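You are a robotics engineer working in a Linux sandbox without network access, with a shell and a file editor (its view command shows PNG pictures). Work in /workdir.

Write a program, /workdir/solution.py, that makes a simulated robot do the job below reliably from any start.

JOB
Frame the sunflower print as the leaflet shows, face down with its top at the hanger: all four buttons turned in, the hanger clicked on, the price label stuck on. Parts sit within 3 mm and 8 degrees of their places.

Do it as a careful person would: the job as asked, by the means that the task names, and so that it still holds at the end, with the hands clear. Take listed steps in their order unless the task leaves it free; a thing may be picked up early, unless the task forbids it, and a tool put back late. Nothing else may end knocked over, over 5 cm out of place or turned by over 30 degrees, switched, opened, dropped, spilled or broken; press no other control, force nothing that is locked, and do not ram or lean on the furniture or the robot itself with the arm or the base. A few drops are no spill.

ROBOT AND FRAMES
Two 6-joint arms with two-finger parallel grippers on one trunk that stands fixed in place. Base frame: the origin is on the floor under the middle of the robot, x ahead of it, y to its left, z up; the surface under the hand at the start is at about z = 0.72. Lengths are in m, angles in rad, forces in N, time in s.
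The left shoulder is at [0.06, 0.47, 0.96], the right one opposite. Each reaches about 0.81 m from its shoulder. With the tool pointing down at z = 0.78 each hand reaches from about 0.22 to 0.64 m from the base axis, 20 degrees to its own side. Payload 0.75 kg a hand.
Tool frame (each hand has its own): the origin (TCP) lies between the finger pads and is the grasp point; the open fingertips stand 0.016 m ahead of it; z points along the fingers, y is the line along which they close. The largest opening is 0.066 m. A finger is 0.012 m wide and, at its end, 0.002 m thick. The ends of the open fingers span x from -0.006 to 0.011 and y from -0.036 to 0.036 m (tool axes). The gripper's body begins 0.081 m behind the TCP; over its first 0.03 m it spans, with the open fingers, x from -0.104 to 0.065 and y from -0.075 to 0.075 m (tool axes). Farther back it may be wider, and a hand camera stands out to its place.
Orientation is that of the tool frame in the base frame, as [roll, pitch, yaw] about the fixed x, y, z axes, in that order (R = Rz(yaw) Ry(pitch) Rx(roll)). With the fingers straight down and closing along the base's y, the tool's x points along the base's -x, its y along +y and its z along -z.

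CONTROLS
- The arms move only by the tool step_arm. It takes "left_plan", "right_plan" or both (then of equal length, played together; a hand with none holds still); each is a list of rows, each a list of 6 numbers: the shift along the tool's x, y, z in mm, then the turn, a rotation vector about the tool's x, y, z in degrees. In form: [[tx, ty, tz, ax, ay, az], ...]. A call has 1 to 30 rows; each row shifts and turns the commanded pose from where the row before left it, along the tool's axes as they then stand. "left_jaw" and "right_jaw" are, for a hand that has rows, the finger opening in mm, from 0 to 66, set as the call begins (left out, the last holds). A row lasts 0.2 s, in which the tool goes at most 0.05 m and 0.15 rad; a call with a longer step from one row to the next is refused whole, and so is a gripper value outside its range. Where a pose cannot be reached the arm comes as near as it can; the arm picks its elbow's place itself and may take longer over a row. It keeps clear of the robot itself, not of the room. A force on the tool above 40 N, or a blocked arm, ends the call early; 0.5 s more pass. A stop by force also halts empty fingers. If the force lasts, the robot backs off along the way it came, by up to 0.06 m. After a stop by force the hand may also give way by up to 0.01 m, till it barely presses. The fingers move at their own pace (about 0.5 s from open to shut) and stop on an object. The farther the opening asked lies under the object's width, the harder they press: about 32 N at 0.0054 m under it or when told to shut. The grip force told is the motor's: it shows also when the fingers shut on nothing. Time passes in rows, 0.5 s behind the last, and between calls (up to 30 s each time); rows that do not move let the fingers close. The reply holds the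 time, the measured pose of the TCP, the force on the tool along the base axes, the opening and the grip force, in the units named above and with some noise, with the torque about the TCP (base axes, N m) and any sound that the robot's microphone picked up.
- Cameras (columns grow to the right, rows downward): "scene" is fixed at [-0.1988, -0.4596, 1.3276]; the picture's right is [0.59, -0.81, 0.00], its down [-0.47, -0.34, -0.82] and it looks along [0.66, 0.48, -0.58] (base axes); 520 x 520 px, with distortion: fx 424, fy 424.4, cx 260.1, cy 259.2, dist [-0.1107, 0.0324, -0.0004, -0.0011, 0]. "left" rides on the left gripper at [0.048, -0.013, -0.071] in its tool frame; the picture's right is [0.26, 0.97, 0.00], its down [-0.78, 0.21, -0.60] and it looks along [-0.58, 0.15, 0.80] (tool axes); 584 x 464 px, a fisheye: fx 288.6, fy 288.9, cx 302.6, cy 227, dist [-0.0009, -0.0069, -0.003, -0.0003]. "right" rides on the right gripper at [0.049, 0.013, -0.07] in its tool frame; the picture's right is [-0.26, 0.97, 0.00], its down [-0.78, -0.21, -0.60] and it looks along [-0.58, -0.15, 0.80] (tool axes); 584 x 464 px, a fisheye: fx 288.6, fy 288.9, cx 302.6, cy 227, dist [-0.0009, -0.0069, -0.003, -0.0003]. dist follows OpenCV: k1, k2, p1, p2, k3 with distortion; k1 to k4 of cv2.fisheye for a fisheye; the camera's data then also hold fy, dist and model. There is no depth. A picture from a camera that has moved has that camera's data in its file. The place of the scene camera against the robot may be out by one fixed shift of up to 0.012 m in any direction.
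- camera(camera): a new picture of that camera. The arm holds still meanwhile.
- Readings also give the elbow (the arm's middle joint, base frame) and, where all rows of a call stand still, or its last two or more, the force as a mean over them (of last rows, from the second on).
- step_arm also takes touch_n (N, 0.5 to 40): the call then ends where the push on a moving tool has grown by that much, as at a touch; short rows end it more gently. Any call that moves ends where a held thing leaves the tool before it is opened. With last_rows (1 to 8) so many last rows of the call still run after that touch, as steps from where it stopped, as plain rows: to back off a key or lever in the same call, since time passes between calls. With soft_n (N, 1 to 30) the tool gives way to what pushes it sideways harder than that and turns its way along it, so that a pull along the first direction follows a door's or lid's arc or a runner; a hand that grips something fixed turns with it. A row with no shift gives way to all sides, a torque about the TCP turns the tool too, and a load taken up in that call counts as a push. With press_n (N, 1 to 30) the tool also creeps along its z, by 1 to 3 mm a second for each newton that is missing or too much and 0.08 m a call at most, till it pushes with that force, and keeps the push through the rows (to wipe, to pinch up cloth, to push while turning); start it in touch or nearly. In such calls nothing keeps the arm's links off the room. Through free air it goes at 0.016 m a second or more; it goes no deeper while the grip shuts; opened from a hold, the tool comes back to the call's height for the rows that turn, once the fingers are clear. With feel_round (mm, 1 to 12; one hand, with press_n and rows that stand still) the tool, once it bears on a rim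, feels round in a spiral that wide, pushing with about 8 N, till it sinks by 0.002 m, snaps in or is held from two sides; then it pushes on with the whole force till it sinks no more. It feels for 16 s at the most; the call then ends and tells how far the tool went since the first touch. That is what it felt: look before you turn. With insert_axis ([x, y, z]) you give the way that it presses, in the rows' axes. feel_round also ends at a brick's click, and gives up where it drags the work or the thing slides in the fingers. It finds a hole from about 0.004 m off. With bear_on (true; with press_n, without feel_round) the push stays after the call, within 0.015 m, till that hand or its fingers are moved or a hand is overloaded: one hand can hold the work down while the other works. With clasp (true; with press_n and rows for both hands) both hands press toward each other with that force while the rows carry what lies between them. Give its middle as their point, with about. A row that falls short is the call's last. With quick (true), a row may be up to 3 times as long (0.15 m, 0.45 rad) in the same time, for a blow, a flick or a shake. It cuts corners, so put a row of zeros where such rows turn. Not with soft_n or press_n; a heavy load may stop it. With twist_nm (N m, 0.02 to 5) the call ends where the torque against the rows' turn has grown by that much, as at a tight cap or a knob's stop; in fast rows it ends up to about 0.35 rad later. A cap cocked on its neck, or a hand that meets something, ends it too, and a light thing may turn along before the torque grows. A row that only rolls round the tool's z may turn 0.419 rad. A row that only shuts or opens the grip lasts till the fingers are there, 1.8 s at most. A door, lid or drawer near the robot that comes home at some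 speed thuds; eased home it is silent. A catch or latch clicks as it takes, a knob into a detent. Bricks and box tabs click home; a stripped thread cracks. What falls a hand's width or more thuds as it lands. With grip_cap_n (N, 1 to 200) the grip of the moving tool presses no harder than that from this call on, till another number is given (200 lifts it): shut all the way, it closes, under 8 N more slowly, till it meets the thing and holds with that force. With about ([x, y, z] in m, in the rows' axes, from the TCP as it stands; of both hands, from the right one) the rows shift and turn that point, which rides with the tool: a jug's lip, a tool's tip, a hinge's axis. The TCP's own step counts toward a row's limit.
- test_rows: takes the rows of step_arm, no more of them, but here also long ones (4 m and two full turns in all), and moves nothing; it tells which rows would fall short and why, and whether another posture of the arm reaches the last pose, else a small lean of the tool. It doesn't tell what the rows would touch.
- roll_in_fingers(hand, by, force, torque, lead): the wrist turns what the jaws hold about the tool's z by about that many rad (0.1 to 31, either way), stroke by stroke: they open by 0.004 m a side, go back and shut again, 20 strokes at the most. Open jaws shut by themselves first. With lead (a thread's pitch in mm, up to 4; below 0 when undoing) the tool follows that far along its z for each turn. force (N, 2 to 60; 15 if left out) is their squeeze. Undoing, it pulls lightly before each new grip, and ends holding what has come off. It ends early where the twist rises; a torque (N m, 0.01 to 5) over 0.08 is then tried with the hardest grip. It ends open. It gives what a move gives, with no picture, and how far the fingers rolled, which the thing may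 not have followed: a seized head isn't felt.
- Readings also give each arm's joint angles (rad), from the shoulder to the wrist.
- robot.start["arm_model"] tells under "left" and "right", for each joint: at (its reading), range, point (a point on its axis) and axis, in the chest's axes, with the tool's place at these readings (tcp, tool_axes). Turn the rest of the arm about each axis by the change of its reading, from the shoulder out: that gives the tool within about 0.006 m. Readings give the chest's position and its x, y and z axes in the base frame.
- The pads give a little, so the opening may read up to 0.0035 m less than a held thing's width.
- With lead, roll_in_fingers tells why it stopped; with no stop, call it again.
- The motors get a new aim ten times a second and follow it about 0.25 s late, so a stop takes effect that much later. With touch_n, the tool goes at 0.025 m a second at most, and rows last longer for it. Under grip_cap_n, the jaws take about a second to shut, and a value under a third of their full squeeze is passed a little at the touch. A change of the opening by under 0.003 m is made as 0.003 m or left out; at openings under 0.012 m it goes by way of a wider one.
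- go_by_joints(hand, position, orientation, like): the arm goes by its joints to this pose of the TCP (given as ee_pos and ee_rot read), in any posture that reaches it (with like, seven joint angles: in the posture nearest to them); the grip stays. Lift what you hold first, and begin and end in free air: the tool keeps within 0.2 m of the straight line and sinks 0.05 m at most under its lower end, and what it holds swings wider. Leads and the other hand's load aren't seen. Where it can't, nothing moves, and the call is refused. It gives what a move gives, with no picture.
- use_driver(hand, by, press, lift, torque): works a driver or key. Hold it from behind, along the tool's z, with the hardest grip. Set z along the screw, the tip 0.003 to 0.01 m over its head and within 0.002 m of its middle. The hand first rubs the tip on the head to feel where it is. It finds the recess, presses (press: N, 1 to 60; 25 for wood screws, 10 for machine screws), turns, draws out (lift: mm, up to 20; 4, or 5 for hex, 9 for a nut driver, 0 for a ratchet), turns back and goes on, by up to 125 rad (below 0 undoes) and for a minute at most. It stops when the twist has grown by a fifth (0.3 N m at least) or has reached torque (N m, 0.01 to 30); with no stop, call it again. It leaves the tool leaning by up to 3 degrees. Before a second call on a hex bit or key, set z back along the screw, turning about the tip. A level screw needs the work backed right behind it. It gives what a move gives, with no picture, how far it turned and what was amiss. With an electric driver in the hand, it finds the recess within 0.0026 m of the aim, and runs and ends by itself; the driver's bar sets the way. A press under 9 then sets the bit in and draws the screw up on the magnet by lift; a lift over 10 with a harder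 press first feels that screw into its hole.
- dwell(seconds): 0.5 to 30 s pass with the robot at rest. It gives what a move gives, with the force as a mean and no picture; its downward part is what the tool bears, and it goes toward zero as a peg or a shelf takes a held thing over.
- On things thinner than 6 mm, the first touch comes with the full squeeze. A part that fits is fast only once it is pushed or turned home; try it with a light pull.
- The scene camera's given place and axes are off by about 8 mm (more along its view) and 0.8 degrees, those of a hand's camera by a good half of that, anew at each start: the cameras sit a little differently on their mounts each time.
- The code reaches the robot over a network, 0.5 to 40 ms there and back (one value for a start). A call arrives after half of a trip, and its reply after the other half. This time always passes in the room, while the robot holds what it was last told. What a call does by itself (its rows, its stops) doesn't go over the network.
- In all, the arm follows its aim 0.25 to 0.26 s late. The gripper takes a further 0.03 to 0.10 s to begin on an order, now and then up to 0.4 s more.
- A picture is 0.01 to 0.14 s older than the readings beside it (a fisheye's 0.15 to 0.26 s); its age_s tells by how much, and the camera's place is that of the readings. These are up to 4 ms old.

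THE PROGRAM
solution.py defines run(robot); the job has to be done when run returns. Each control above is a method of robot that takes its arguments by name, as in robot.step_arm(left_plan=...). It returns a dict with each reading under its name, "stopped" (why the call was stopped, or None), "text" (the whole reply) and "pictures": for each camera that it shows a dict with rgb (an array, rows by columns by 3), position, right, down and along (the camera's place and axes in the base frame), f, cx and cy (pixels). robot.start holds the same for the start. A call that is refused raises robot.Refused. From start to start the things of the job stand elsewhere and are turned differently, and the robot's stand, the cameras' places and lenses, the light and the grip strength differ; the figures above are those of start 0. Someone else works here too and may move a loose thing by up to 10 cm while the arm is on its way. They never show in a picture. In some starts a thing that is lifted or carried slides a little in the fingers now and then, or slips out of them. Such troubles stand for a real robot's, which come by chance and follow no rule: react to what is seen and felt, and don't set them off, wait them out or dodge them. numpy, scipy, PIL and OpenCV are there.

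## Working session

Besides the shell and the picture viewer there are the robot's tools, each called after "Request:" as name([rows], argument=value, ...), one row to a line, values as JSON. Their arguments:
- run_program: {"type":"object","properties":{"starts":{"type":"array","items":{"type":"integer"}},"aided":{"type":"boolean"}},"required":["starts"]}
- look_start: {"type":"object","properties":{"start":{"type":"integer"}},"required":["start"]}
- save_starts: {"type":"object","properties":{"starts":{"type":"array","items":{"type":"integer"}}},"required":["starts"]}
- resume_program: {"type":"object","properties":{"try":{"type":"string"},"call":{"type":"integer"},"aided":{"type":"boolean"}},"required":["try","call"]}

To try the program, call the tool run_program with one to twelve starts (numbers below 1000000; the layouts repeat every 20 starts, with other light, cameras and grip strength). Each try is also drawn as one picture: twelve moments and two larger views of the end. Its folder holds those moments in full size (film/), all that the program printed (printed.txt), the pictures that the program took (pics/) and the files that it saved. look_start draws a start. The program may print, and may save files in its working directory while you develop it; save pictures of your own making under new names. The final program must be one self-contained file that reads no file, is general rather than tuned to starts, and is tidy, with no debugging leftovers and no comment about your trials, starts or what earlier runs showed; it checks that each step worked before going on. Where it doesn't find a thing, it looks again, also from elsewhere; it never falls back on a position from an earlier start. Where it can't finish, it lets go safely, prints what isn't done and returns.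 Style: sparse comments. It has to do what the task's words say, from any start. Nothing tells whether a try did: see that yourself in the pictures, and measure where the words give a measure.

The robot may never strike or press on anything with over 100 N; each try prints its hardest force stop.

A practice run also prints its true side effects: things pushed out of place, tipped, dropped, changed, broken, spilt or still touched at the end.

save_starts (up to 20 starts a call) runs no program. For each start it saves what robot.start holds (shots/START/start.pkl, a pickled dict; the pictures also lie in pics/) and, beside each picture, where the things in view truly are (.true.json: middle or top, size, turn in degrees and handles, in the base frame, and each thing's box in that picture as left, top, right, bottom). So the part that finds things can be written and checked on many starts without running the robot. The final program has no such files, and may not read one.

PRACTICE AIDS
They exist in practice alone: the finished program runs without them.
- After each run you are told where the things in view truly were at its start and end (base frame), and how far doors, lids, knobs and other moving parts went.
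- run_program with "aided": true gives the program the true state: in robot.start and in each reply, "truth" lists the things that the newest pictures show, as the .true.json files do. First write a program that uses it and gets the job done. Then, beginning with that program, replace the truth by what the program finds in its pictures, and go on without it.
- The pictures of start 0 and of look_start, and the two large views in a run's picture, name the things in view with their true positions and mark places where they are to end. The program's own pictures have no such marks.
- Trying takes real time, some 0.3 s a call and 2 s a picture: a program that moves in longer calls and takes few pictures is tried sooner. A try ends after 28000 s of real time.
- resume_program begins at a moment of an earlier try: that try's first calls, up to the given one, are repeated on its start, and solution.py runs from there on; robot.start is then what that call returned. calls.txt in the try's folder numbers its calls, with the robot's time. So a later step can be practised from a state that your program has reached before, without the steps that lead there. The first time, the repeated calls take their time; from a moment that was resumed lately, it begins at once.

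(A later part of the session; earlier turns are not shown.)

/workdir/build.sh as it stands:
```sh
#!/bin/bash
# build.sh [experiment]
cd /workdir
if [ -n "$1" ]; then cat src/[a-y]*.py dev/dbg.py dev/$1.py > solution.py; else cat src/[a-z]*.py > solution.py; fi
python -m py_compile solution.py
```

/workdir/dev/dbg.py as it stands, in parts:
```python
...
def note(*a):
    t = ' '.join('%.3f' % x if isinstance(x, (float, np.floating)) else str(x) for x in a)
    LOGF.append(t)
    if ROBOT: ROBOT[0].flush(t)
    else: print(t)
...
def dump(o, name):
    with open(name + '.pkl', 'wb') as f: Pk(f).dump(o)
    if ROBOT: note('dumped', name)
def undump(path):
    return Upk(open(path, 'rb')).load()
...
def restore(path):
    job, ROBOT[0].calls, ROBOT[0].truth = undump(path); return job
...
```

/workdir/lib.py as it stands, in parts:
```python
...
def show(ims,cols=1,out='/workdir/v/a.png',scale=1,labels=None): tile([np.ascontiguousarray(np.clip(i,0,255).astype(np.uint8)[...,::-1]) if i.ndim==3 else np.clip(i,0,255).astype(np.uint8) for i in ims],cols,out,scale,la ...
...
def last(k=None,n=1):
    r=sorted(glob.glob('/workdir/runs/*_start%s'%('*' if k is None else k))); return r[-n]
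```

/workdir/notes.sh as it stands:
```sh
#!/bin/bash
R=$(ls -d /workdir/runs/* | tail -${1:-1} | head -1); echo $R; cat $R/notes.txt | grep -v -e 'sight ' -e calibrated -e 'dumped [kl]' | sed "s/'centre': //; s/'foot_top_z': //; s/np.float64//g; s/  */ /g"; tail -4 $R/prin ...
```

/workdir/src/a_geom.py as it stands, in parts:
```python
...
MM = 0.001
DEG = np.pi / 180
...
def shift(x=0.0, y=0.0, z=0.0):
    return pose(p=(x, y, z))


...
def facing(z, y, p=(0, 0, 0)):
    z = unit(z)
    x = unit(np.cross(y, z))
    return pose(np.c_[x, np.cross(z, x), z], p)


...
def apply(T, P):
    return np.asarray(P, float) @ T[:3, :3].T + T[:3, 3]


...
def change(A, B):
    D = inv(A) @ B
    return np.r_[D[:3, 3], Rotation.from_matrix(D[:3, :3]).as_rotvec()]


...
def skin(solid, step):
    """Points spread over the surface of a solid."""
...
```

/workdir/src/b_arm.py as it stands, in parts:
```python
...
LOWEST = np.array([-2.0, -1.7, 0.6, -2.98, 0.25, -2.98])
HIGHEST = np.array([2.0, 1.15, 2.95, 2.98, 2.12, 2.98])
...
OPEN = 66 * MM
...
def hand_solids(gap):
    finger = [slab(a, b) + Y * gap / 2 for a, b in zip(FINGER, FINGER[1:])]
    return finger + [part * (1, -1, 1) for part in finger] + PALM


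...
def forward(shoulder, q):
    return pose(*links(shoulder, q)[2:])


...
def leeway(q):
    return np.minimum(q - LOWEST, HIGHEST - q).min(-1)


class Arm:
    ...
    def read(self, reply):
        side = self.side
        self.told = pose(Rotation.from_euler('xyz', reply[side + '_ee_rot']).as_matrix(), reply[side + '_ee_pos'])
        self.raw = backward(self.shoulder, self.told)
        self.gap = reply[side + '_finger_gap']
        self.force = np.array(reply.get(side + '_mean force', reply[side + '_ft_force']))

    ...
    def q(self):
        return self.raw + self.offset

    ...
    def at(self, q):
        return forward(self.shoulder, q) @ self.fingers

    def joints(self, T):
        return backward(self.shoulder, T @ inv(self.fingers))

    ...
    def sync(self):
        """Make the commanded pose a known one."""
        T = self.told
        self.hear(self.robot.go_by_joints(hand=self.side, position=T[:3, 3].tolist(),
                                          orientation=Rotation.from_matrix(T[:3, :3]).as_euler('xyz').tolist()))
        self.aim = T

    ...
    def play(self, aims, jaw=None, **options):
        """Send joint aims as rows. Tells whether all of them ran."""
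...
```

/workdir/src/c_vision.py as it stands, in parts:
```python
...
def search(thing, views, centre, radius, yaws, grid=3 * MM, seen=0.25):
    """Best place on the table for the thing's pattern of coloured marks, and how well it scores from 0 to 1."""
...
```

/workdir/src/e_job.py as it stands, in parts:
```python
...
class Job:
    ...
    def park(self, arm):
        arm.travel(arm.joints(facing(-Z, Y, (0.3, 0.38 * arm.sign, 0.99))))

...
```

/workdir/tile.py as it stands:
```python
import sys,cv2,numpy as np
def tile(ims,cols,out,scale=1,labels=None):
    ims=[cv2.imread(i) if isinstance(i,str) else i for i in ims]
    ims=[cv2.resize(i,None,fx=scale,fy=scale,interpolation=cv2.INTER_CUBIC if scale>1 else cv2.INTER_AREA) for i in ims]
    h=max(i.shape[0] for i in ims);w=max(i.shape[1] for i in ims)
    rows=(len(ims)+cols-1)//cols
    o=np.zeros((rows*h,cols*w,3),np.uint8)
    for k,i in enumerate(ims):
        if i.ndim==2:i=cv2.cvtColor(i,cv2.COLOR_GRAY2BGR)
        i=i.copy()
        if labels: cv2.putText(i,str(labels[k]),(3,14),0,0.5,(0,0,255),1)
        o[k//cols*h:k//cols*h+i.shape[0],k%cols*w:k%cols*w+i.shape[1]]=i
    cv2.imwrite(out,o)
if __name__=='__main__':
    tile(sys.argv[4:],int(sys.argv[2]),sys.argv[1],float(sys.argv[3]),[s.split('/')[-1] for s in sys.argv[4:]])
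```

View /workdir/v/a.png

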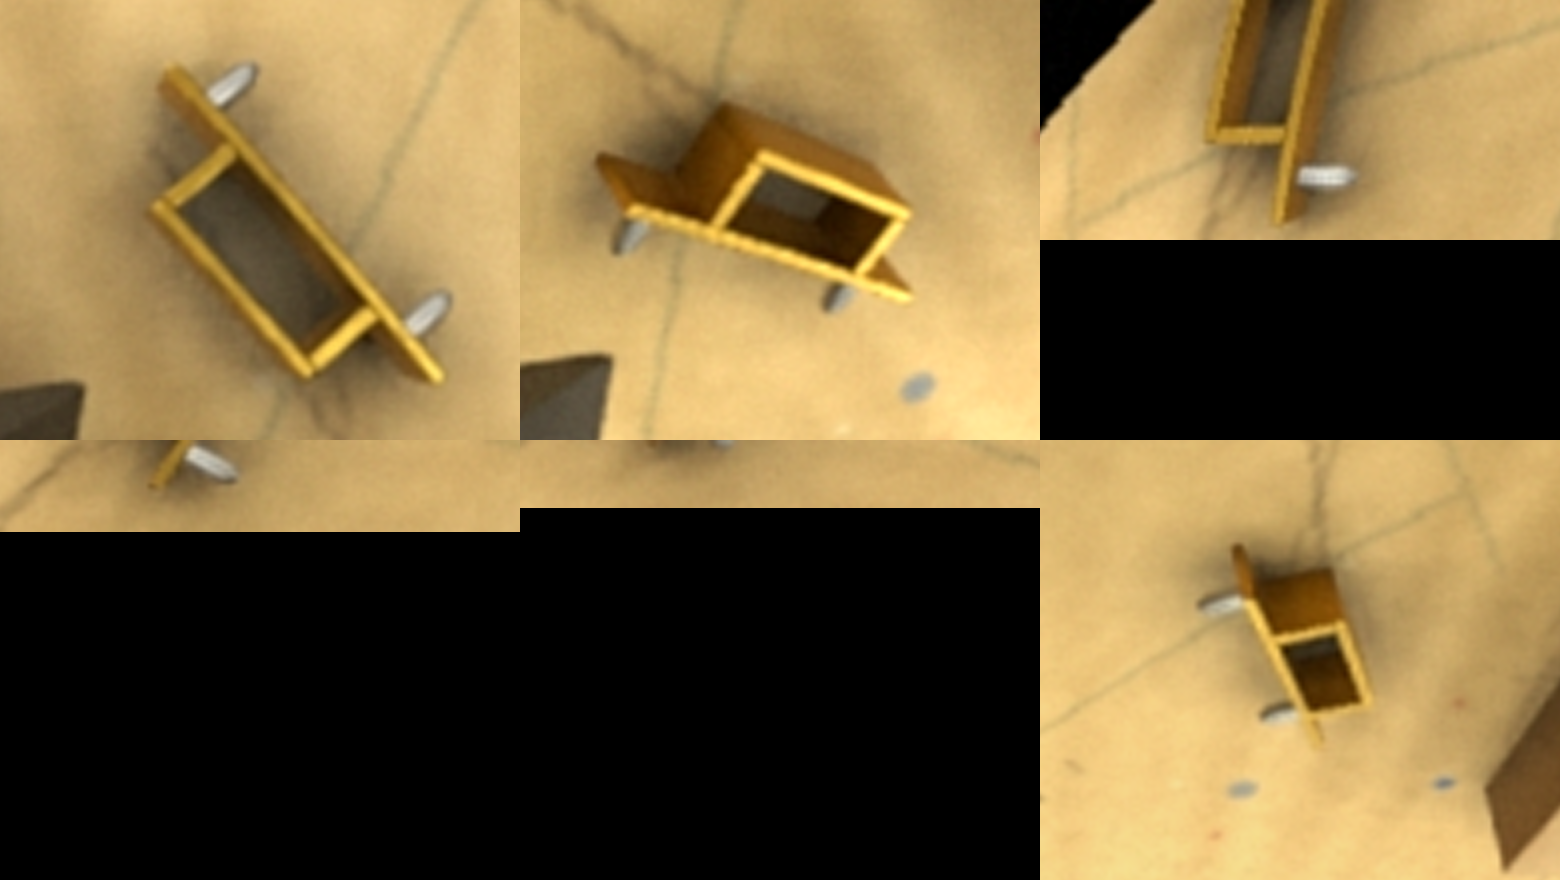

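View /workdir/v/b.png

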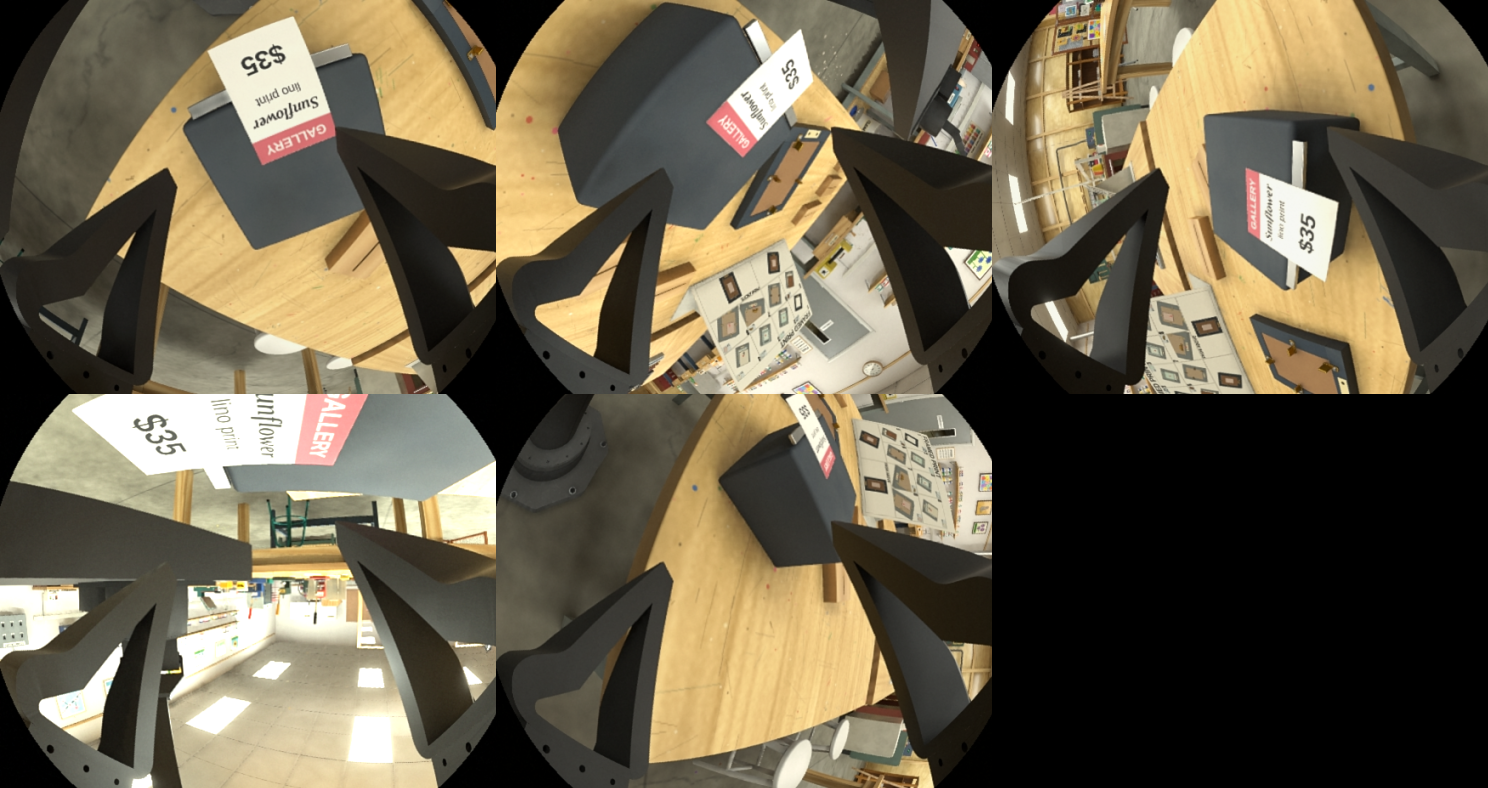

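```bash
cd /workdir && cat > t16.py <<'EOF'
from lib import *
L=undump(last()+'/lags.pkl')
for side,q0,aims,q1,f in L[-14:]:
    print(side,len(aims),'from',q0.round(2),'aim',aims[-1].round(2),'got-aim',(q1-aims[-1]).round(2))
import pickle;s=pickle.load(open('/workdir/shots/12/start.pkl','rb'));print(s['arm_model']['right'])
EOF
python t16.py | cut -c1-1500; tail -34 runs/026_start15/calls.txt | paste - - - -
```

```text
left 30 from [-0.96  0.99  0.92  0.64  1.   -1.37] aim [-0.36 -0.31  2.11 -0.    1.32 -0.36] got-aim [ 0.    0.01  0.01  0.   -0.    0.01]
left 16 from [-0.35 -0.31  2.12 -0.    1.32 -0.35] aim [-0.13  0.42  2.2  -0.34  0.79 -0.92] got-aim [ 0.    0.02  0.01  0.   -0.    0.  ]
left 24 from [-0.13  0.44  2.21 -0.34  0.79 -0.91] aim [ 0.01  0.3   2.59 -1.54  0.63 -2.43] got-aim [ 0.    0.01  0.01 -0.   -0.01  0.01]
left 41 from [ 0.01  0.31  2.59 -1.54  0.62 -2.42] aim [-0.85  0.29  2.6   1.69  0.6  -1.66] got-aim [ 0.55 -0.15 -0.07 -2.07  0.16 -0.37]
left 16 from [-0.31  0.14  2.53 -0.39  0.76 -2.03] aim [-0.71  0.47  2.09  0.42  1.07 -2.22] got-aim [ 0.52 -0.34  0.44 -0.89 -0.3   0.01]
left 53 from [-0.19  0.14  2.52 -0.46  0.77 -2.21] aim [ 0.2   0.44  2.67 -1.94  0.76  2.47] got-aim [-0.34 -0.34 -0.07  1.29 -0.04 -4.62]
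left 11 from [-0.15  0.1   2.6  -0.65  0.72 -2.15] aim [-0.09  0.44  2.18 -0.57  0.97 -2.45] got-aim [ 0.42 -0.12  0.36 -0.53  0.01 -0.65]
left 36 from [ 0.34  0.32  2.55 -1.1   0.99 -3.1 ] aim [-0.37 -0.3   2.12  0.01  1.32 -0.36] got-aim [ 0.71  0.83 -0.32 -0.42  0.41 -0.83]
right 13 from [ 0.35 -0.31  2.13 -0.    1.32  0.36] aim [0.5  0.07 2.17 0.15 0.86 0.91] got-aim [-0.01  0.02  0.01 -0.    0.   -0.  ]
right 32 from [0.5  0.09 2.17 0.15 0.86 0.91] aim [ 0.01  0.3   2.18  0.92  1.1  -1.5 ] got-aim [-0.    0.02  0.   -0.   -0.    0.  ]
right 44 from [ 0.01  0.32  2.19  0.92  1.1  -1.5 ] aim [ 1.44  0.34  2.38 -1.25  1.16  1.01] got-aim [-0.19 -0.03 -0.03  0.25  0.02 -0.32]
right 27 from [ 1.25  0.32  2.35 -1.    1.18  0.69] aim [ 0.99  0.54  1.62 -0.39  1.6   2.68] got-aim [-0.2   0.15 -0.03  0.07  0.16 -0.06]
right 57 from [ 0.79  0.69  1.59 -0.32  1.76  2.62] aim [-0.41  0.67  2.56  1.45  1.3  -1.6 ] got-aim [-0.31 -0.23  0.15 -0.15 -0.23  0.25]
right 32 from [-0.72  0.44  2.71  1.3   1.07 -1.35] aim [ 0.38 -0.32  2.13 -0.    1.31  0.37] got-aim [-1.17  0.65  0.6   1.22 -0.29 -1.6 ]
{'at': [0.74962, 0.3091, 0.0, 1.47742, 0.0, 1.36747, 0.74822], 'range': [[-3.05433, 3.05433], [-1.81514, 1.22173], [0.0, 0.0], [0.03491, 3.10669], [-3.05433, 3.05433], [-1.8326, 2.19911], [-3.05433, 3.05433]], 'point': [[0.06, -0.47, -0.0481], [0.06, -0.47, 0.0], [0.06, -0.47, 0.0], [0.1683, -0.3692, 0.2677], [0.3113, -0.2361, 0.2249], [0.3828, -0.1695, 0.2035], [0.3819, -0.1704, 0.0987]], 'axis': [[0.0, 0.0, 1.0], [-0.6813, 0.732, 0.0], [0.0, 0.0, 0.0], [-0.6813, 0.732, 0.0], [0.715, 0.6655, -0.214], [-0.6813, 0.732, 0.0], [-0.0091, -0.0084, -0.9999]], 'slides': [False, False, False, False, False, False, False], 'tcp': [0.3811, -0.1712, 0.0037], 'tool_axes': [[-1.0, -0.0005, 0.0083], [-0.0005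, 1.0, -0.0084], [-0.0083, -0.0084, -0.9999]]}
325 742.7 s step_arm	326 744.0 s step_arm	327 744.0 s camera	328 749.7 s step_arm
329 750.4 s step_arm	330 750.5 s camera	331 752.0 s step_arm	332 753.8 s step_arm
333 753.8 s camera	334 754.9 s step_arm	335 755.7 s step_arm	336 756.6 s step_arm
337 756.6 s camera	338 760.2 s step_arm	339 761.2 s step_arm	340 761.2 s camera
341 762.0 s step_arm	342 768.5 s step_arm	343 771.9 s step_arm	344 771.9 s camera
345 778.8 s step_arm	346 779.7 s step_arm	347 779.7 s camera	348 786.6 s step_arm
349 788.2 s step_arm	350 788.2 s camera	351 795.0 s step_arm	352 796.9 s step_arm
353 797.0 s camera	354 804.3 s step_arm	355 810.6 s step_arm	356 810.6 s camera
357 811.6 s step_arm	358 812.3 s step_arm		
```

```bash
cd /workdir && cat > dev/s10.py <<'EOF'
@experiment
def run(robot):
    job = restore('/workdir/runs/026_start15/buttoned.pkl')
    L = undump('/workdir/runs/026_start15/lags.pkl')
    arm = job.left; arm.read(robot.start)
    arm.aim = forward(arm.shoulder, L[-12][2][-1] - arm.offset)
    aims = L[-11][2]
    for k in range(0, len(aims), 6):
        arm.play(aims[k:k + 6])
        note(aims[k:k + 6][-1].round(2), arm.q.round(2), robot.last['stopped'], robot.last['text'][:330].replace('\n', ' | '))
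EOF
./build.sh s10
```

```text
(no output)
```

Request:
resume_program(try="026_start15", call=327)

```text
start 15: the program ran to its end; ended at 755 s after 7 calls; force stops 0; side effects: none; picture: runs/027_start15/film.png
truly, at the start (base frame, m): picture frame middle [0.494, 0.07, 0.728], turned -51.0 degrees; glass pane middle [0.469, 0.365, 0.802], turned -91.0 degrees; window mat middle [0.546, -0.289, 0.802], turned -70.0 degrees; sunflower print middle [0.574, 0.339, 0.802], turned -86.0 degrees; backing board middle [0.68, -0.171, 0.802], turned -59.0 degrees; price label middle [0.326, -0.27, 0.795], turned -111.0 degrees; picture hanger middle [0.322, 0.352, 0.725], turned 114.0 degrees; label feeder middle [0.368, -0.286, 0.757], turned -111.0 degrees; top turn button middle [0.46, -0.024, 0.741], turned to 0.0 degrees (shut 0.0, open 90.0); left turn button middle [0.458, 0.119, 0.741], turned to 0.0 degrees (shut 0.0, open 90.0); hanger block middle [0.39, 0.34, 0.729], turned -90.0 degrees; sheet holder middle [0.544, -0.29, 0.731], turned -70.0 degrees; bottom turn button middle [0.549, 0.14, 0.741], turned to 0.0 degrees (shut 0.0, open 90.0); right turn button middle [0.531, 0.022, 0.741], turned to 0.0 degrees (shut 0.0, open 90.0); sheet holder middle [0.47, 0.365, 0.731], turned -91.0 degrees; sheet holder middle [0.576, 0.339, 0.731], turned -86.0 degrees
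truly, at the end (base frame, m): picture frame middle [0.436, -0.007, 0.728], turned -81.0 degrees; backing board middle [0.436, -0.006, 0.733], turned -81.0 degrees; price label middle [0.326, -0.27, 0.795], turned -111.0 degrees; picture hanger middle [0.322, 0.352, 0.725], turned 114.0 degrees; hanger block middle [0.39, 0.34, 0.729], turned -90.0 degrees; sheet holder middle [0.468, 0.365, 0.731], turned -89.0 degrees; label feeder middle [0.368, -0.286, 0.757], turned -111.0 degrees; sheet holder middle [0.576, 0.339, 0.731], turned -86.0 degrees; sheet holder middle [0.544, -0.29, 0.731], turned -70.0 degrees; top turn button middle [0.367, -0.061, 0.741], turned to 88.6 degrees (shut 0.0, open 90.0); left turn button middle [0.439, 0.045, 0.741], turned to 86.3 degrees (shut 0.0, open 90.0); right turn button middle [0.433, -0.059, 0.741], turned to 84.4 degrees (shut 0.0, open 90.0)
truly, parts that move: top turn button turns from 0 (shut) to 90 (open) degrees: 0 at the start, 0 to 88.6 on the way, 88.6 at the end; left turn button turns from 0 (shut) to 90 (open) degrees: 0 at the start, 0 to 86.3 on the way, 86.3 at the end; bottom turn button turns from 0 (shut) to 90 (open) degrees: 0 at the start, 0 to 86.4 on the way, 86.4 at the end; right turn button turns from 0 (shut) to 90 (open) degrees: 0 at the start, 0 to 84.4 on the way, 84.4 at the end
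```

```bash
cd /workdir && ./notes.sh | cut -c1-520
```

```text
/workdir/runs/027_start15
[323 746s] [-0.12 0.17 2.54 -1.09 0.73 -2.24] [-0.11 0.2 2.55 -1.09 0.72 -2.24] None time: 746.4 | left_ee_pos: [0.2799, 0.3301, 0.8] | left_ee_rot: [2.541, -0.005, -0.089] | left_ft_force: [-0.6, 0.5, -6.6] | left_wrist_torque: [0.14, -0.13, 0.09] | left_finger_gap: 0.0659 | left_grip_force: 0.1 | left_joint angles: [0.12, 0.197, 0.0, 2.557, 1.096, 0.688, 2.196] | left_elbow: [0.1759, 0.456, 1.2432] | right_ee_pos: [0.2949, -0.3
[324 748s] [-0.23 0.09 2.51 -0.72 0.79 -2.09] [-0.22 0.11 2.52 -0.72 0.79 -2.09] None time: 748.5 | left_ee_pos: [0.2503, 0.3335, 0.8118] | left_ee_rot: [2.67, -0.127, -0.684] | left_ft_force: [-1.3, 0.9, -5.7] | left_wrist_torque: [0.03, -0.1, 0.1] | left_finger_gap: 0.0659 | left_grip_force: 0.1 | left_joint angles: [0.222, 0.11, 0.0, 2.532, 0.73, 0.754, 2.044] | left_elbow: [0.1499, 0.4502, 1.2519] | right_ee_pos: [0.2949, -0.3
[325 750s] [-0.31 0.14 2.54 -0.39 0.76 -2.03] [-0.3 0.14 2.54 -0.4 0.76 -2.03] None time: 750.2 | left_ee_pos: [0.2254, 0.3631, 0.7929] | left_ee_rot: [2.798, -0.04, -1.117] | left_ft_force: [2.3, 1.1, 4.5] | left_wrist_torque: [-0.04, 0.22, 0.03] | left_finger_gap: 0.0659 | left_grip_force: 0.1 | left_joint angles: [0.307, 0.136, 0.0, 2.543, 0.401, 0.731, 1.988] | left_elbow: [0.155, 0.4402, 1.2491] | right_ee_pos: [0.2949, -0.
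[326 751s] [-0.5 0.2 2.56 0.33 0.7 -1.9 ] [-0.3 0.14 2.54 -0.39 0.76 -2.03] None time: 750.9 | left_ee_pos: [0.225, 0.3636, 0.7924] | left_ee_rot: [2.801, -0.04, -1.126] | left_ft_force: [2.5, -0.5, 3.8] | left_wrist_torque: [-0.01, 0.19, 0.04] | left_finger_gap: 0.0659 | left_grip_force: 0.1 | left_joint angles: [0.309, 0.136, 0.0, 2.545, 0.396, 0.728, 1.986] | left_elbow: [0.155, 0.4402, 1.2491] | left hand out of reach, ap
[327 752s] [-0.71 0.26 2.59 1.12 0.64 -1.76] [-0.31 0.14 2.54 -0.37 0.76 -2.03] None time: 751.6 | left_ee_pos: [0.2235, 0.3658, 0.7907] | left_ee_rot: [2.803, -0.032, -1.15] | left_ft_force: [-1.1, -0.3, 2.5] | left_wrist_torque: [-0.01, -0.14, 0.04] | left_finger_gap: 0.0659 | left_grip_force: 0.0 | left_joint angles: [0.312, 0.141, 0.0, 2.545, 0.379, 0.728, 1.979] | left_elbow: [0.1562, 0.439, 1.2489] | left hand out of reach,
[328 754s] [-0.83 0.3 2.6 1.58 0.61 -1.68] [-0.33 0.2 2.45 0.03 0.8 -1.77] None time: 753.5 | left_ee_pos: [0.2548, 0.4069, 0.7865] | left_ee_rot: [2.874, 0.054, -1.784] | left_ft_force: [-6.6, 3.7, 2.3] | left_wrist_torque: [-0.04, -0.18, 0.1] | left_finger_gap: 0.0659 | left_grip_force: 0.0 | left_joint angles: [0.332, 0.192, 0.0, 2.456, -0.028, 0.764, 1.719] | left_elbow: [0.169, 0.4319, 1.2429] | right_ee_pos: [0.2949, -
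[329 755s] [-0.85 0.29 2.6 1.69 0.6 -1.66] [-0.33 0.21 2.42 0.14 0.8 -1.7 ] None time: 755.1 | left_ee_pos: [0.2679, 0.4195, 0.7874] | left_ee_rot: [2.876, 0.091, -1.939] | left_ft_force: [-1.2, -1.6, -1.2] | left_wrist_torque: [-0.12, -0.21, -0.02] | left_finger_gap: 0.0659 | left_grip_force: 0.1 | left_joint angles: [0.328, 0.204, 0.0, 2.429, -0.138, 0.775, 1.655] | left_elbow: [0.1732, 0.4321, 1.2419] | right_ee_pos: [0.29
```

```bash
cd /workdir && cat > dev/s10.py <<'EOF'
@experiment
def run(robot):
    job = restore('/workdir/runs/026_start15/buttoned.pkl')
    L = undump('/workdir/runs/026_start15/lags.pkl')
    arm = job.left; arm.read(robot.start)
    arm.aim = forward(arm.shoulder, L[-12][2][-1] - arm.offset)
    aims = L[-11][2]
    arm.play(aims[:24])
    note(robot.last['text'].replace('\n', ' | ')); note(list(robot.last))
    arm.sync(); job.park(arm)
    arm.sync()
    def test(T):
        whole = change(arm.aim, T)
        return robot.test_rows(left_plan=[(whole / np.repeat([MM, DEG], 3)).tolist()])
    r = test(facing(-Z, Y, (0.15, 0.36, 0.79))); note(r)
    r = test(facing(-Z, Y, (0.35, 0.36, 0.79))); note(r)
    for y in (0.47, 0.36, 0.25, 0.1):
        for z in (0.745, 0.77, 0.8, 0.84, 0.88):
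            for x in np.arange(0.32, 0.05, -0.015):
                r = test(facing(-Z, -Y, (x, y, z)) if 0 else facing(-Z, Y, (x, y, z)))
                if 'short' in r['text'] and 'no row' not in r['text'].lower() and 'none' not in r['text'].lower(): break
            note(y, z, x, r['text'][:200])
EOF
./build.sh s10
```

```text
(no output)
```

Request:
resume_program(try="026_start15", call=327)

```text
start 15: the program ran to its end; ended at 761 s after 208 calls; force stops 0; side effects: none; picture: runs/028_start15/film.png
truly, at the start (base frame, m): picture frame middle [0.494, 0.07, 0.728], turned -51.0 degrees; glass pane middle [0.469, 0.365, 0.802], turned -91.0 degrees; window mat middle [0.546, -0.289, 0.802], turned -70.0 degrees; sunflower print middle [0.574, 0.339, 0.802], turned -86.0 degrees; backing board middle [0.68, -0.171, 0.802], turned -59.0 degrees; price label middle [0.326, -0.27, 0.795], turned -111.0 degrees; picture hanger middle [0.322, 0.352, 0.725], turned 114.0 degrees; label feeder middle [0.368, -0.286, 0.757], turned -111.0 degrees; top turn button middle [0.46, -0.024, 0.741], turned to 0.0 degrees (shut 0.0, open 90.0); left turn button middle [0.458, 0.119, 0.741], turned to 0.0 degrees (shut 0.0, open 90.0); hanger block middle [0.39, 0.34, 0.729], turned -90.0 degrees; sheet holder middle [0.544, -0.29, 0.731], turned -70.0 degrees; bottom turn button middle [0.549, 0.14, 0.741], turned to 0.0 degrees (shut 0.0, open 90.0); right turn button middle [0.531, 0.022, 0.741], turned to 0.0 degrees (shut 0.0, open 90.0); sheet holder middle [0.47, 0.365, 0.731], turned -91.0 degrees; sheet holder middle [0.576, 0.339, 0.731], turned -86.0 degrees
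truly, at the end (base frame, m): picture frame middle [0.436, -0.007, 0.728], turned -81.0 degrees; backing board middle [0.436, -0.006, 0.733], turned -81.0 degrees; price label middle [0.326, -0.27, 0.795], turned -111.0 degrees; picture hanger middle [0.322, 0.352, 0.725], turned 114.0 degrees; label feeder middle [0.368, -0.286, 0.757], turned -111.0 degrees; hanger block middle [0.39, 0.34, 0.729], turned -90.0 degrees; sheet holder middle [0.468, 0.365, 0.731], turned -89.0 degrees; sheet holder middle [0.544, -0.29, 0.731], turned -70.0 degrees; sheet holder middle [0.576, 0.339, 0.731], turned -86.0 degrees; top turn button middle [0.367, -0.061, 0.741], turned to 88.6 degrees (shut 0.0, open 90.0); right turn button middle [0.433, -0.059, 0.741], turned to 84.4 degrees (shut 0.0, open 90.0); left turn button middle [0.439, 0.045, 0.741], turned to 86.3 degrees (shut 0.0, open 90.0)
truly, parts that move: top turn button turns from 0 (shut) to 90 (open) degrees: 0 at the start, 0 to 88.6 on the way, 88.6 at the end; left turn button turns from 0 (shut) to 90 (open) degrees: 0 at the start, 0 to 86.3 on the way, 86.3 at the end; bottom turn button turns from 0 (shut) to 90 (open) degrees: 0 at the start, 0 to 86.4 on the way, 86.4 at the end; right turn button turns from 0 (shut) to 90 (open) degrees: 0 at the start, 0 to 84.4 on the way, 84.4 at the end
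```

```bash
cd /workdir && ./notes.sh | cut -c1-1200
```

```text
/workdir/runs/028_start15
[324 750s] time: 750.1 | left_ee_pos: [0.2249, 0.3644, 0.7918] | left_ee_rot: [2.801, -0.039, -1.136] | left_ft_force: [1.0, 0.4, 2.7] | left_wrist_torque: [-0.01, -0.03, 0.06] | left_finger_gap: 0.0659 | left_grip_force: 0.0 | left_joint angles: [0.309, 0.138, 0.0, 2.545, 0.391, 0.726, 1.979] | left_elbow: [0.156, 0.4391, 1.249] | left hand out of reach, approached as far as the arm can: row 1 (row 1: the arm would meet the robot's body; short by 0.005 m and 0.087 rad) | right_ee_pos: [0.295, -0.3771, 0.9918] | right_ee_rot: [3.075, -0.044, 3.051] | right_ft_force: [-0.1, -0.1, -0.3] | right_wrist_torque: [0.01, -0.02, -0.03] | right_finger_gap: 0.0659 | right_grip_force: 0.1 | right_joint angles: [0.314, -0.314, 0.0, 2.129, 0.08, 1.342, 0.386] | right_elbow: [0.0259, -0.481, 1.264] | left joints allow a turn about the tool's z of: [0.0, -1.047] | chest position: [-0.0, -0.0001, 0.9602] | chest axes: [[1.0, 0.0, 0.0], [0.0, 1.0, 0.0], [0.0, 0.0, 1.0]]
[324 750s] ['stopped', 'text', 'time', 'left_ee_pos', 'left_ee_rot', 'left_ft_force', 'left_wrist_torque', 'left_finger_gap', 'left_grip_force', 'left_joint angles', 'left_elbow', 'left hand out of reach, approached as far as the arm can', 'right_ee_pos', 'right_ee_rot', 'right_ft_force', 'right_wrist_torque', 'right_finger_gap', 'right_grip_force', 'right_joint angles', 'right_elbow', "left joints allow a turn about the tool's z of", 'chest position', 'chest axes', 'pictures']
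[328 758s] {'stopped': None, 'text': "left hand would fall short: row 1 (row 1: the arm would meet the robot's body; short by 0.064 m and 0.0 rad; no clear posture reaches the last pose from here)", 'left hand would fall short': "row 1 (row 1: the arm would meet the robot's body; short by 0.064 m and 0.0 rad; no clear posture reaches the last pose from here)", 'pictures': {}}
[329 758s] {'stopped': None, 'text': 'every row is in reach', 'every row is in reach': '', 'pictures': {}}
[336 758s] 0.470 0.745 0.230 left hand would fall short: row 1 (row 1: the arm would meet the robot's body; short by 0.02 m and 0.0 rad; no clear posture reaches the last pose from here; it does with the tool turned by [-0.192, 0
[343 758s] 0.470 0.770 0.230 left hand would fall short: row 1 (row 1: the arm would meet the robot's body; short by 0.008 m and 0.0 rad; no clear posture reaches the last pose from here; it does with the tool turned by [-0.192, 
[351 758s] 0.470 0.800 0.215 left hand would fall short: row 1 (row 1: the arm would meet the robot's body; short by 0.017 m and 0.0 rad; no clear posture reaches the last pose from here; it does with the tool turned by [-0.192, 
[361 758s] 0.470 0.840 0.185 left hand would fall short: row 1 (row 1: the arm would meet the robot's body; short by 0.011 m and 0.0 rad; no clear posture reaches the last pose from here)
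[372 758s] 0.470 0.880 0.170 left hand would fall short: row 1 (row 1: the arm would meet the robot's body; short by 0.015 m and 0.0 rad; no clear posture reaches the last pose from here)
[379 758s] 0.360 0.745 0.230 left hand would fall short: row 1 (row 1: the arm would meet the robot's body; short by 0.019 m and 0.0 rad; no clear posture reaches the last pose from here; it does with the tool turned by [-0.192, 
[388 758s] 0.360 0.770 0.200 left hand would fall short: row 1 (row 1: the arm would meet the robot's body; short by 0.012 m and 0.0 rad; no clear posture reaches the last pose from here; it does with the tool turned by [-0.192, 
[398 758s] 0.360 0.800 0.185 left hand would fall short: row 1 (row 1: the arm would meet the robot's body; short by 0.017 m and 0.0 rad; no clear posture reaches the last pose from here)
[408 758s] 0.360 0.840 0.185 left hand would fall short: row 1 (row 1: the arm would meet the robot's body; short by 0.006 m and 0.0 rad; no clear posture reaches the last pose from here)
[420 758s] 0.360 0.880 0.155 left hand would fall short: row 1 (row 1: the arm would meet the robot's body; short by 0.007 m and 0.0 rad; no clear posture reaches the last pose from here)
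[427 758s] 0.250 0.745 0.230 left hand would fall short: row 1 (row 1: the arm would meet the robot's body; short by 0.021 m and 0.0 rad; no clear posture reaches the last pose from here; it does with the tool turned by [-0.192, 
[436 758s] 0.250 0.770 0.200 left hand would fall short: row 1 (row 1: the arm would meet the robot's body; short by 0.013 m and 0.0 rad; no clear posture reaches the last pose from here; it does with the tool turned by [-0.192, 
[446 758s] 0.250 0.800 0.185 left hand would fall short: row 1 (row 1: the arm would meet the robot's body; short by 0.019 m and 0.0 rad; no clear posture reaches the last pose from here)
[456 758s] 0.250 0.840 0.185 left hand would fall short: row 1 (row 1: the arm would meet the robot's body; short by 0.004 m and 0.0 rad; no clear posture reaches the last pose from here)
[475 758s] 0.250 0.880 0.050 every row is in reach
[482 758s] 0.100 0.745 0.230 left hand would fall short: row 1 (row 1: the arm would meet the robot's body; short by 0.028 m and 0.0 rad; no clear posture reaches the last pose from here; it does with the tool turned by [-0.192, 
[491 758s] 0.100 0.770 0.200 left hand would fall short: row 1 (row 1: the arm would meet the robot's body; short by 0.021 m and 0.0 rad; no clear posture reaches the last pose from here; it does with the tool turned by [-0.192, 
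[501 758s] 0.100 0.800 0.185 left hand would fall short: row 1 (row 1: the arm would meet the robot's body; short by 0.026 m and 0.0 rad; no clear posture reaches the last pose from here)
[511 758s] 0.100 0.840 0.185 left hand would fall short: row 1 (row 1: the arm would meet the robot's body; short by 0.008 m and 0.0 rad; no clear posture reaches the last pose from here)
[530 758s] 0.100 0.880 0.050 every row is in reach
```

```bash
cd /workdir && cat > dev/s10.py <<'EOF'
import re
@experiment
def run(robot):
    job = Job(robot); out = []
    rng = np.random.default_rng(1)
    for arm in job.arms: arm.sync()
    for arm in job.arms: job.unseen.known = False; job.park(arm); arm.sync()
    for arm in job.arms:
        n = 0
        while n < 220:
            q = rng.uniform(LOWEST, HIGHEST); q[3] *= 0.5; q[5] *= 0.8
            T = arm.at(q)
            p = T[:3, 3]
            if not (0.05 < p[0] < 0.42 and 0.74 < p[2] < 1.02 and 0.0 < p[1] * arm.sign < 0.45) or T[2, 2] > 0.1: continue
            P = np.concatenate([apply(T, skin(s, 0.02)) for s in hand_solids(OPEN)])
            if P[:, 2].min() < 0.72 or ((P[:, 0] < 0.24) & (P[:, 2] < 0.88)).any(): continue
            d = -X if rng.uniform() < 0.5 and P[:, 2].min() < 0.86 else -Z
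            if d[2] and P[:, 0].min() > 0.2: continue
            G = shift(*d * 0.2) @ T
            if min(leeway(arm.joints(shift(*d * s) @ T)) for s in (0.05, 0.1, 0.15)) < 0: continue
            poses = [arm.aim] + [arm.at(arm.q + (q - arm.q) * s) for s in np.linspace(0, 1, 11)[1:]] + [G]
            rows = [(change(a, b) / np.repeat([MM, DEG], 3)).tolist() for a, b in zip(poses, poses[1:])]
            try: r = robot.test_rows(**{arm.side + '_plan': rows})
            except robot.Refused as e: continue
            n += 1
            out.append((arm.side, T, d, r['text']))
    dump(out, 'probe')
EOF
./build.sh s10
```

```text
(no output)
```

Request:
run_program(starts=[1], aided=true)

```text
start 1: the program ran to its end; ended at 29 s after 446 calls; force stops 0; side effects: none; picture: runs/029_start1/film.png
truly, at the start (base frame, m): picture frame middle [0.363, -0.024, 0.728], turned -47.0 degrees; glass pane middle [0.394, 0.353, 0.802], turned -73.0 degrees; window mat middle [0.442, -0.27, 0.802], turned -90.0 degrees; sunflower print middle [0.517, 0.417, 0.802], turned -87.0 degrees; backing board middle [0.527, -0.32, 0.802], turned -94.0 degrees; price label middle [0.26, -0.308, 0.795], turned -59.0 degrees; picture hanger middle [0.308, 0.223, 0.725], turned 50.0 degrees; left turn button middle [0.323, 0.022, 0.741], turned to 0.0 degrees (shut 0.0, open 90.0); bottom turn button middle [0.412, 0.049, 0.741], turned to 0.0 degrees (shut 0.0, open 90.0); label feeder middle [0.299, -0.285, 0.757], turned -59.0 degrees; sheet holder middle [0.44, -0.27, 0.731], turned -90.0 degrees; right turn button middle [0.403, -0.07, 0.741], turned to 0.0 degrees (shut 0.0, open 90.0); sheet holder middle [0.527, -0.32, 0.731], turned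 -94.0 degrees; top turn button middle [0.336, -0.12, 0.741], turned to 0.0 degrees (shut 0.0, open 90.0); hanger block middle [0.29, 0.34, 0.729], turned -90.0 degrees; sheet holder middle [0.395, 0.353, 0.731], turned -73.0 degrees
truly, at the end (base frame, m): picture frame middle [0.363, -0.024, 0.728], turned -47.0 degrees; glass pane middle [0.394, 0.353, 0.802], turned -73.0 degrees; window mat middle [0.442, -0.27, 0.802], turned -90.0 degrees; sunflower print middle [0.517, 0.417, 0.802], turned -87.0 degrees; backing board middle [0.527, -0.32, 0.802], turned -94.0 degrees; price label middle [0.26, -0.308, 0.795], turned -59.0 degrees; picture hanger middle [0.308, 0.223, 0.725], turned 50.0 degrees; label feeder middle [0.299, -0.285, 0.757], turned -59.0 degrees; hanger block middle [0.29, 0.34, 0.729], turned -90.0 degrees; sheet holder middle [0.395, 0.353, 0.731], turned -73.0 degrees; sheet holder middle [0.44, -0.27, 0.731], turned -90.0 degrees; sheet holder middle [0.518, 0.417, 0.731], turned -87.0 degrees; sheet holder middle [0.527, -0.32, 0.731], turned -94.0 degrees; top turn button middle [0.336, -0.12, 0.741], turned to 0.0 degrees (shut 0.0, open 90.0); right turn button middle [0.403, -0.07, 0.741], turned to 0.0 degrees (shut 0.0, open 90.0); bottom turn button middle [0.412, 0.049, 0.741], turned to 0.0 degrees (shut 0.0, open 90.0)
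truly, parts that move: left turn button turns from 0 (shut) to 90 (open) degrees: 0 at the start, 0 to 0 on the way, 0 at the end; bottom turn button turns from 0 (shut) to 90 (open) degrees: 0 at the start, 0 to 0 on the way, 0 at the end; right turn button turns from 0 (shut) to 90 (open) degrees: 0 at the start, 0 to 0 on the way, 0 at the end; top turn button turns from 0 (shut) to 90 (open) degrees: 0 at the start, 0 to 0 on the way, 0 at the end
```

```bash
cd /workdir && cat > t18.py <<'EOF'
from lib import *
import re, collections
D=undump(last()+'/probe.pkl')
print(collections.Counter(re.sub(r'[-\d.]+','#',d[3])[:150] for d in D).most_common(8))
import matplotlib
EOF
python t18.py
```

```text
[("right hand would fall short: row # (row #: the arm would meet the robot's body; short by # m and # rad; no clear posture reaches the last pose from he", 168), ("left hand would fall short: row # (row #: the arm would meet the robot's body; short by # m and # rad; no clear posture reaches the last pose from her", 151), ('every row is in reach', 71), ("left hand would fall short: row #, # (row #: the arm would meet the robot's body; short by # m and # rad; no clear posture reaches the last pose from ", 6), ("left hand would fall short: row #, #, #, # (row #: the arm would meet the robot's body; short by # m and # rad; no clear posture reaches the last pose", 6), ("left hand would fall short: row # (row #: the arm would meet the robot's body; short by # m and # rad; another posture of the arm reaches the last pos", 6), ("right hand would fall short: row #, #, # (row #: the arm would meet the robot's body; short by # m and # rad; no clear posture reaches the last pose f", 5), ("right hand would fall short: row # (row #: the arm would meet the robot's body; short by # m and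 # rad; another posture of the arm reaches the last po", 5)]Traceback (most recent call last):
  File "/workdir/t18.py", line 5, in <module>
    import matplotlib
ModuleNotFoundError: No module named 'matplotlib'
```

```bash
cd /workdir && cat > t18.py <<'EOF'
from lib import *
import re
from scipy.optimize import least_squares
D=undump('runs/029_start1/probe.pkl')
S=[]
for side,T,d,t in D:
    m=re.search(r"short: row 11 \(row 11: the arm would meet the robot's body; short by ([\d.]+) m and ([\d.]+) rad",t)
    if m and float(m[2])<0.02 and float(m[1])<0.195: S.append((side,shift(*d*(0.2-float(m[1])))@T,d))
print(len(S))
# distance of my hand model from a slab (front x0, top z0)
loc=np.concatenate([skin(s,0.01) for s in hand_solids(OPEN)])
def dist(P,x0,z0):
    a,b=P[...,0]-x0,P[...,2]-z0
    return np.hypot(np.maximum(a,0),np.maximum(b,0))+np.minimum(np.maximum(a,b),0)
W=np.array([apply(T,loc) for _,T,_ in S])
r=least_squares(lambda p:dist(W,p[0],p[1]).min(1)-p[2],[0.18,0.8,0.01],loss='soft_l1',f_scale=0.003); print(r.x,np.percentile(r.fun,[0,5,25,50,75,95,100]))
im=np.full((800,800,3),255,np.uint8)
for (side,T,d),P in zip(S,W):
    k=dist(P,*r.x[:2]).argmin(); p=P[k]; col=(255,0,0) if loc[k,2]>-0.03 else (0,160,0) if loc[k,2]>-0.12 else (0,0,255)
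    cv2.circle(im,(int((p[0]+0.05)*2200),int((1.0-p[2])*2200)),3,col,-1)
for v in np.arange(0,.32,.05): cv2.putText(im,'%.2f'%v,(int((v+.05)*2200),790),0,.5,(0,0,0))
for v in np.arange(.7,1,.05): cv2.putText(im,'%.2f'%v,(0,int((1-v)*2200)),0,.5,(0,0,0))
show([im])
EOF
python t18.py
```

```text
322
[ 0.2536  0.915  -0.0775] [-0.0298 -0.0157 -0.0019 -0.0002  0.0019  0.0468  0.114 ]
```

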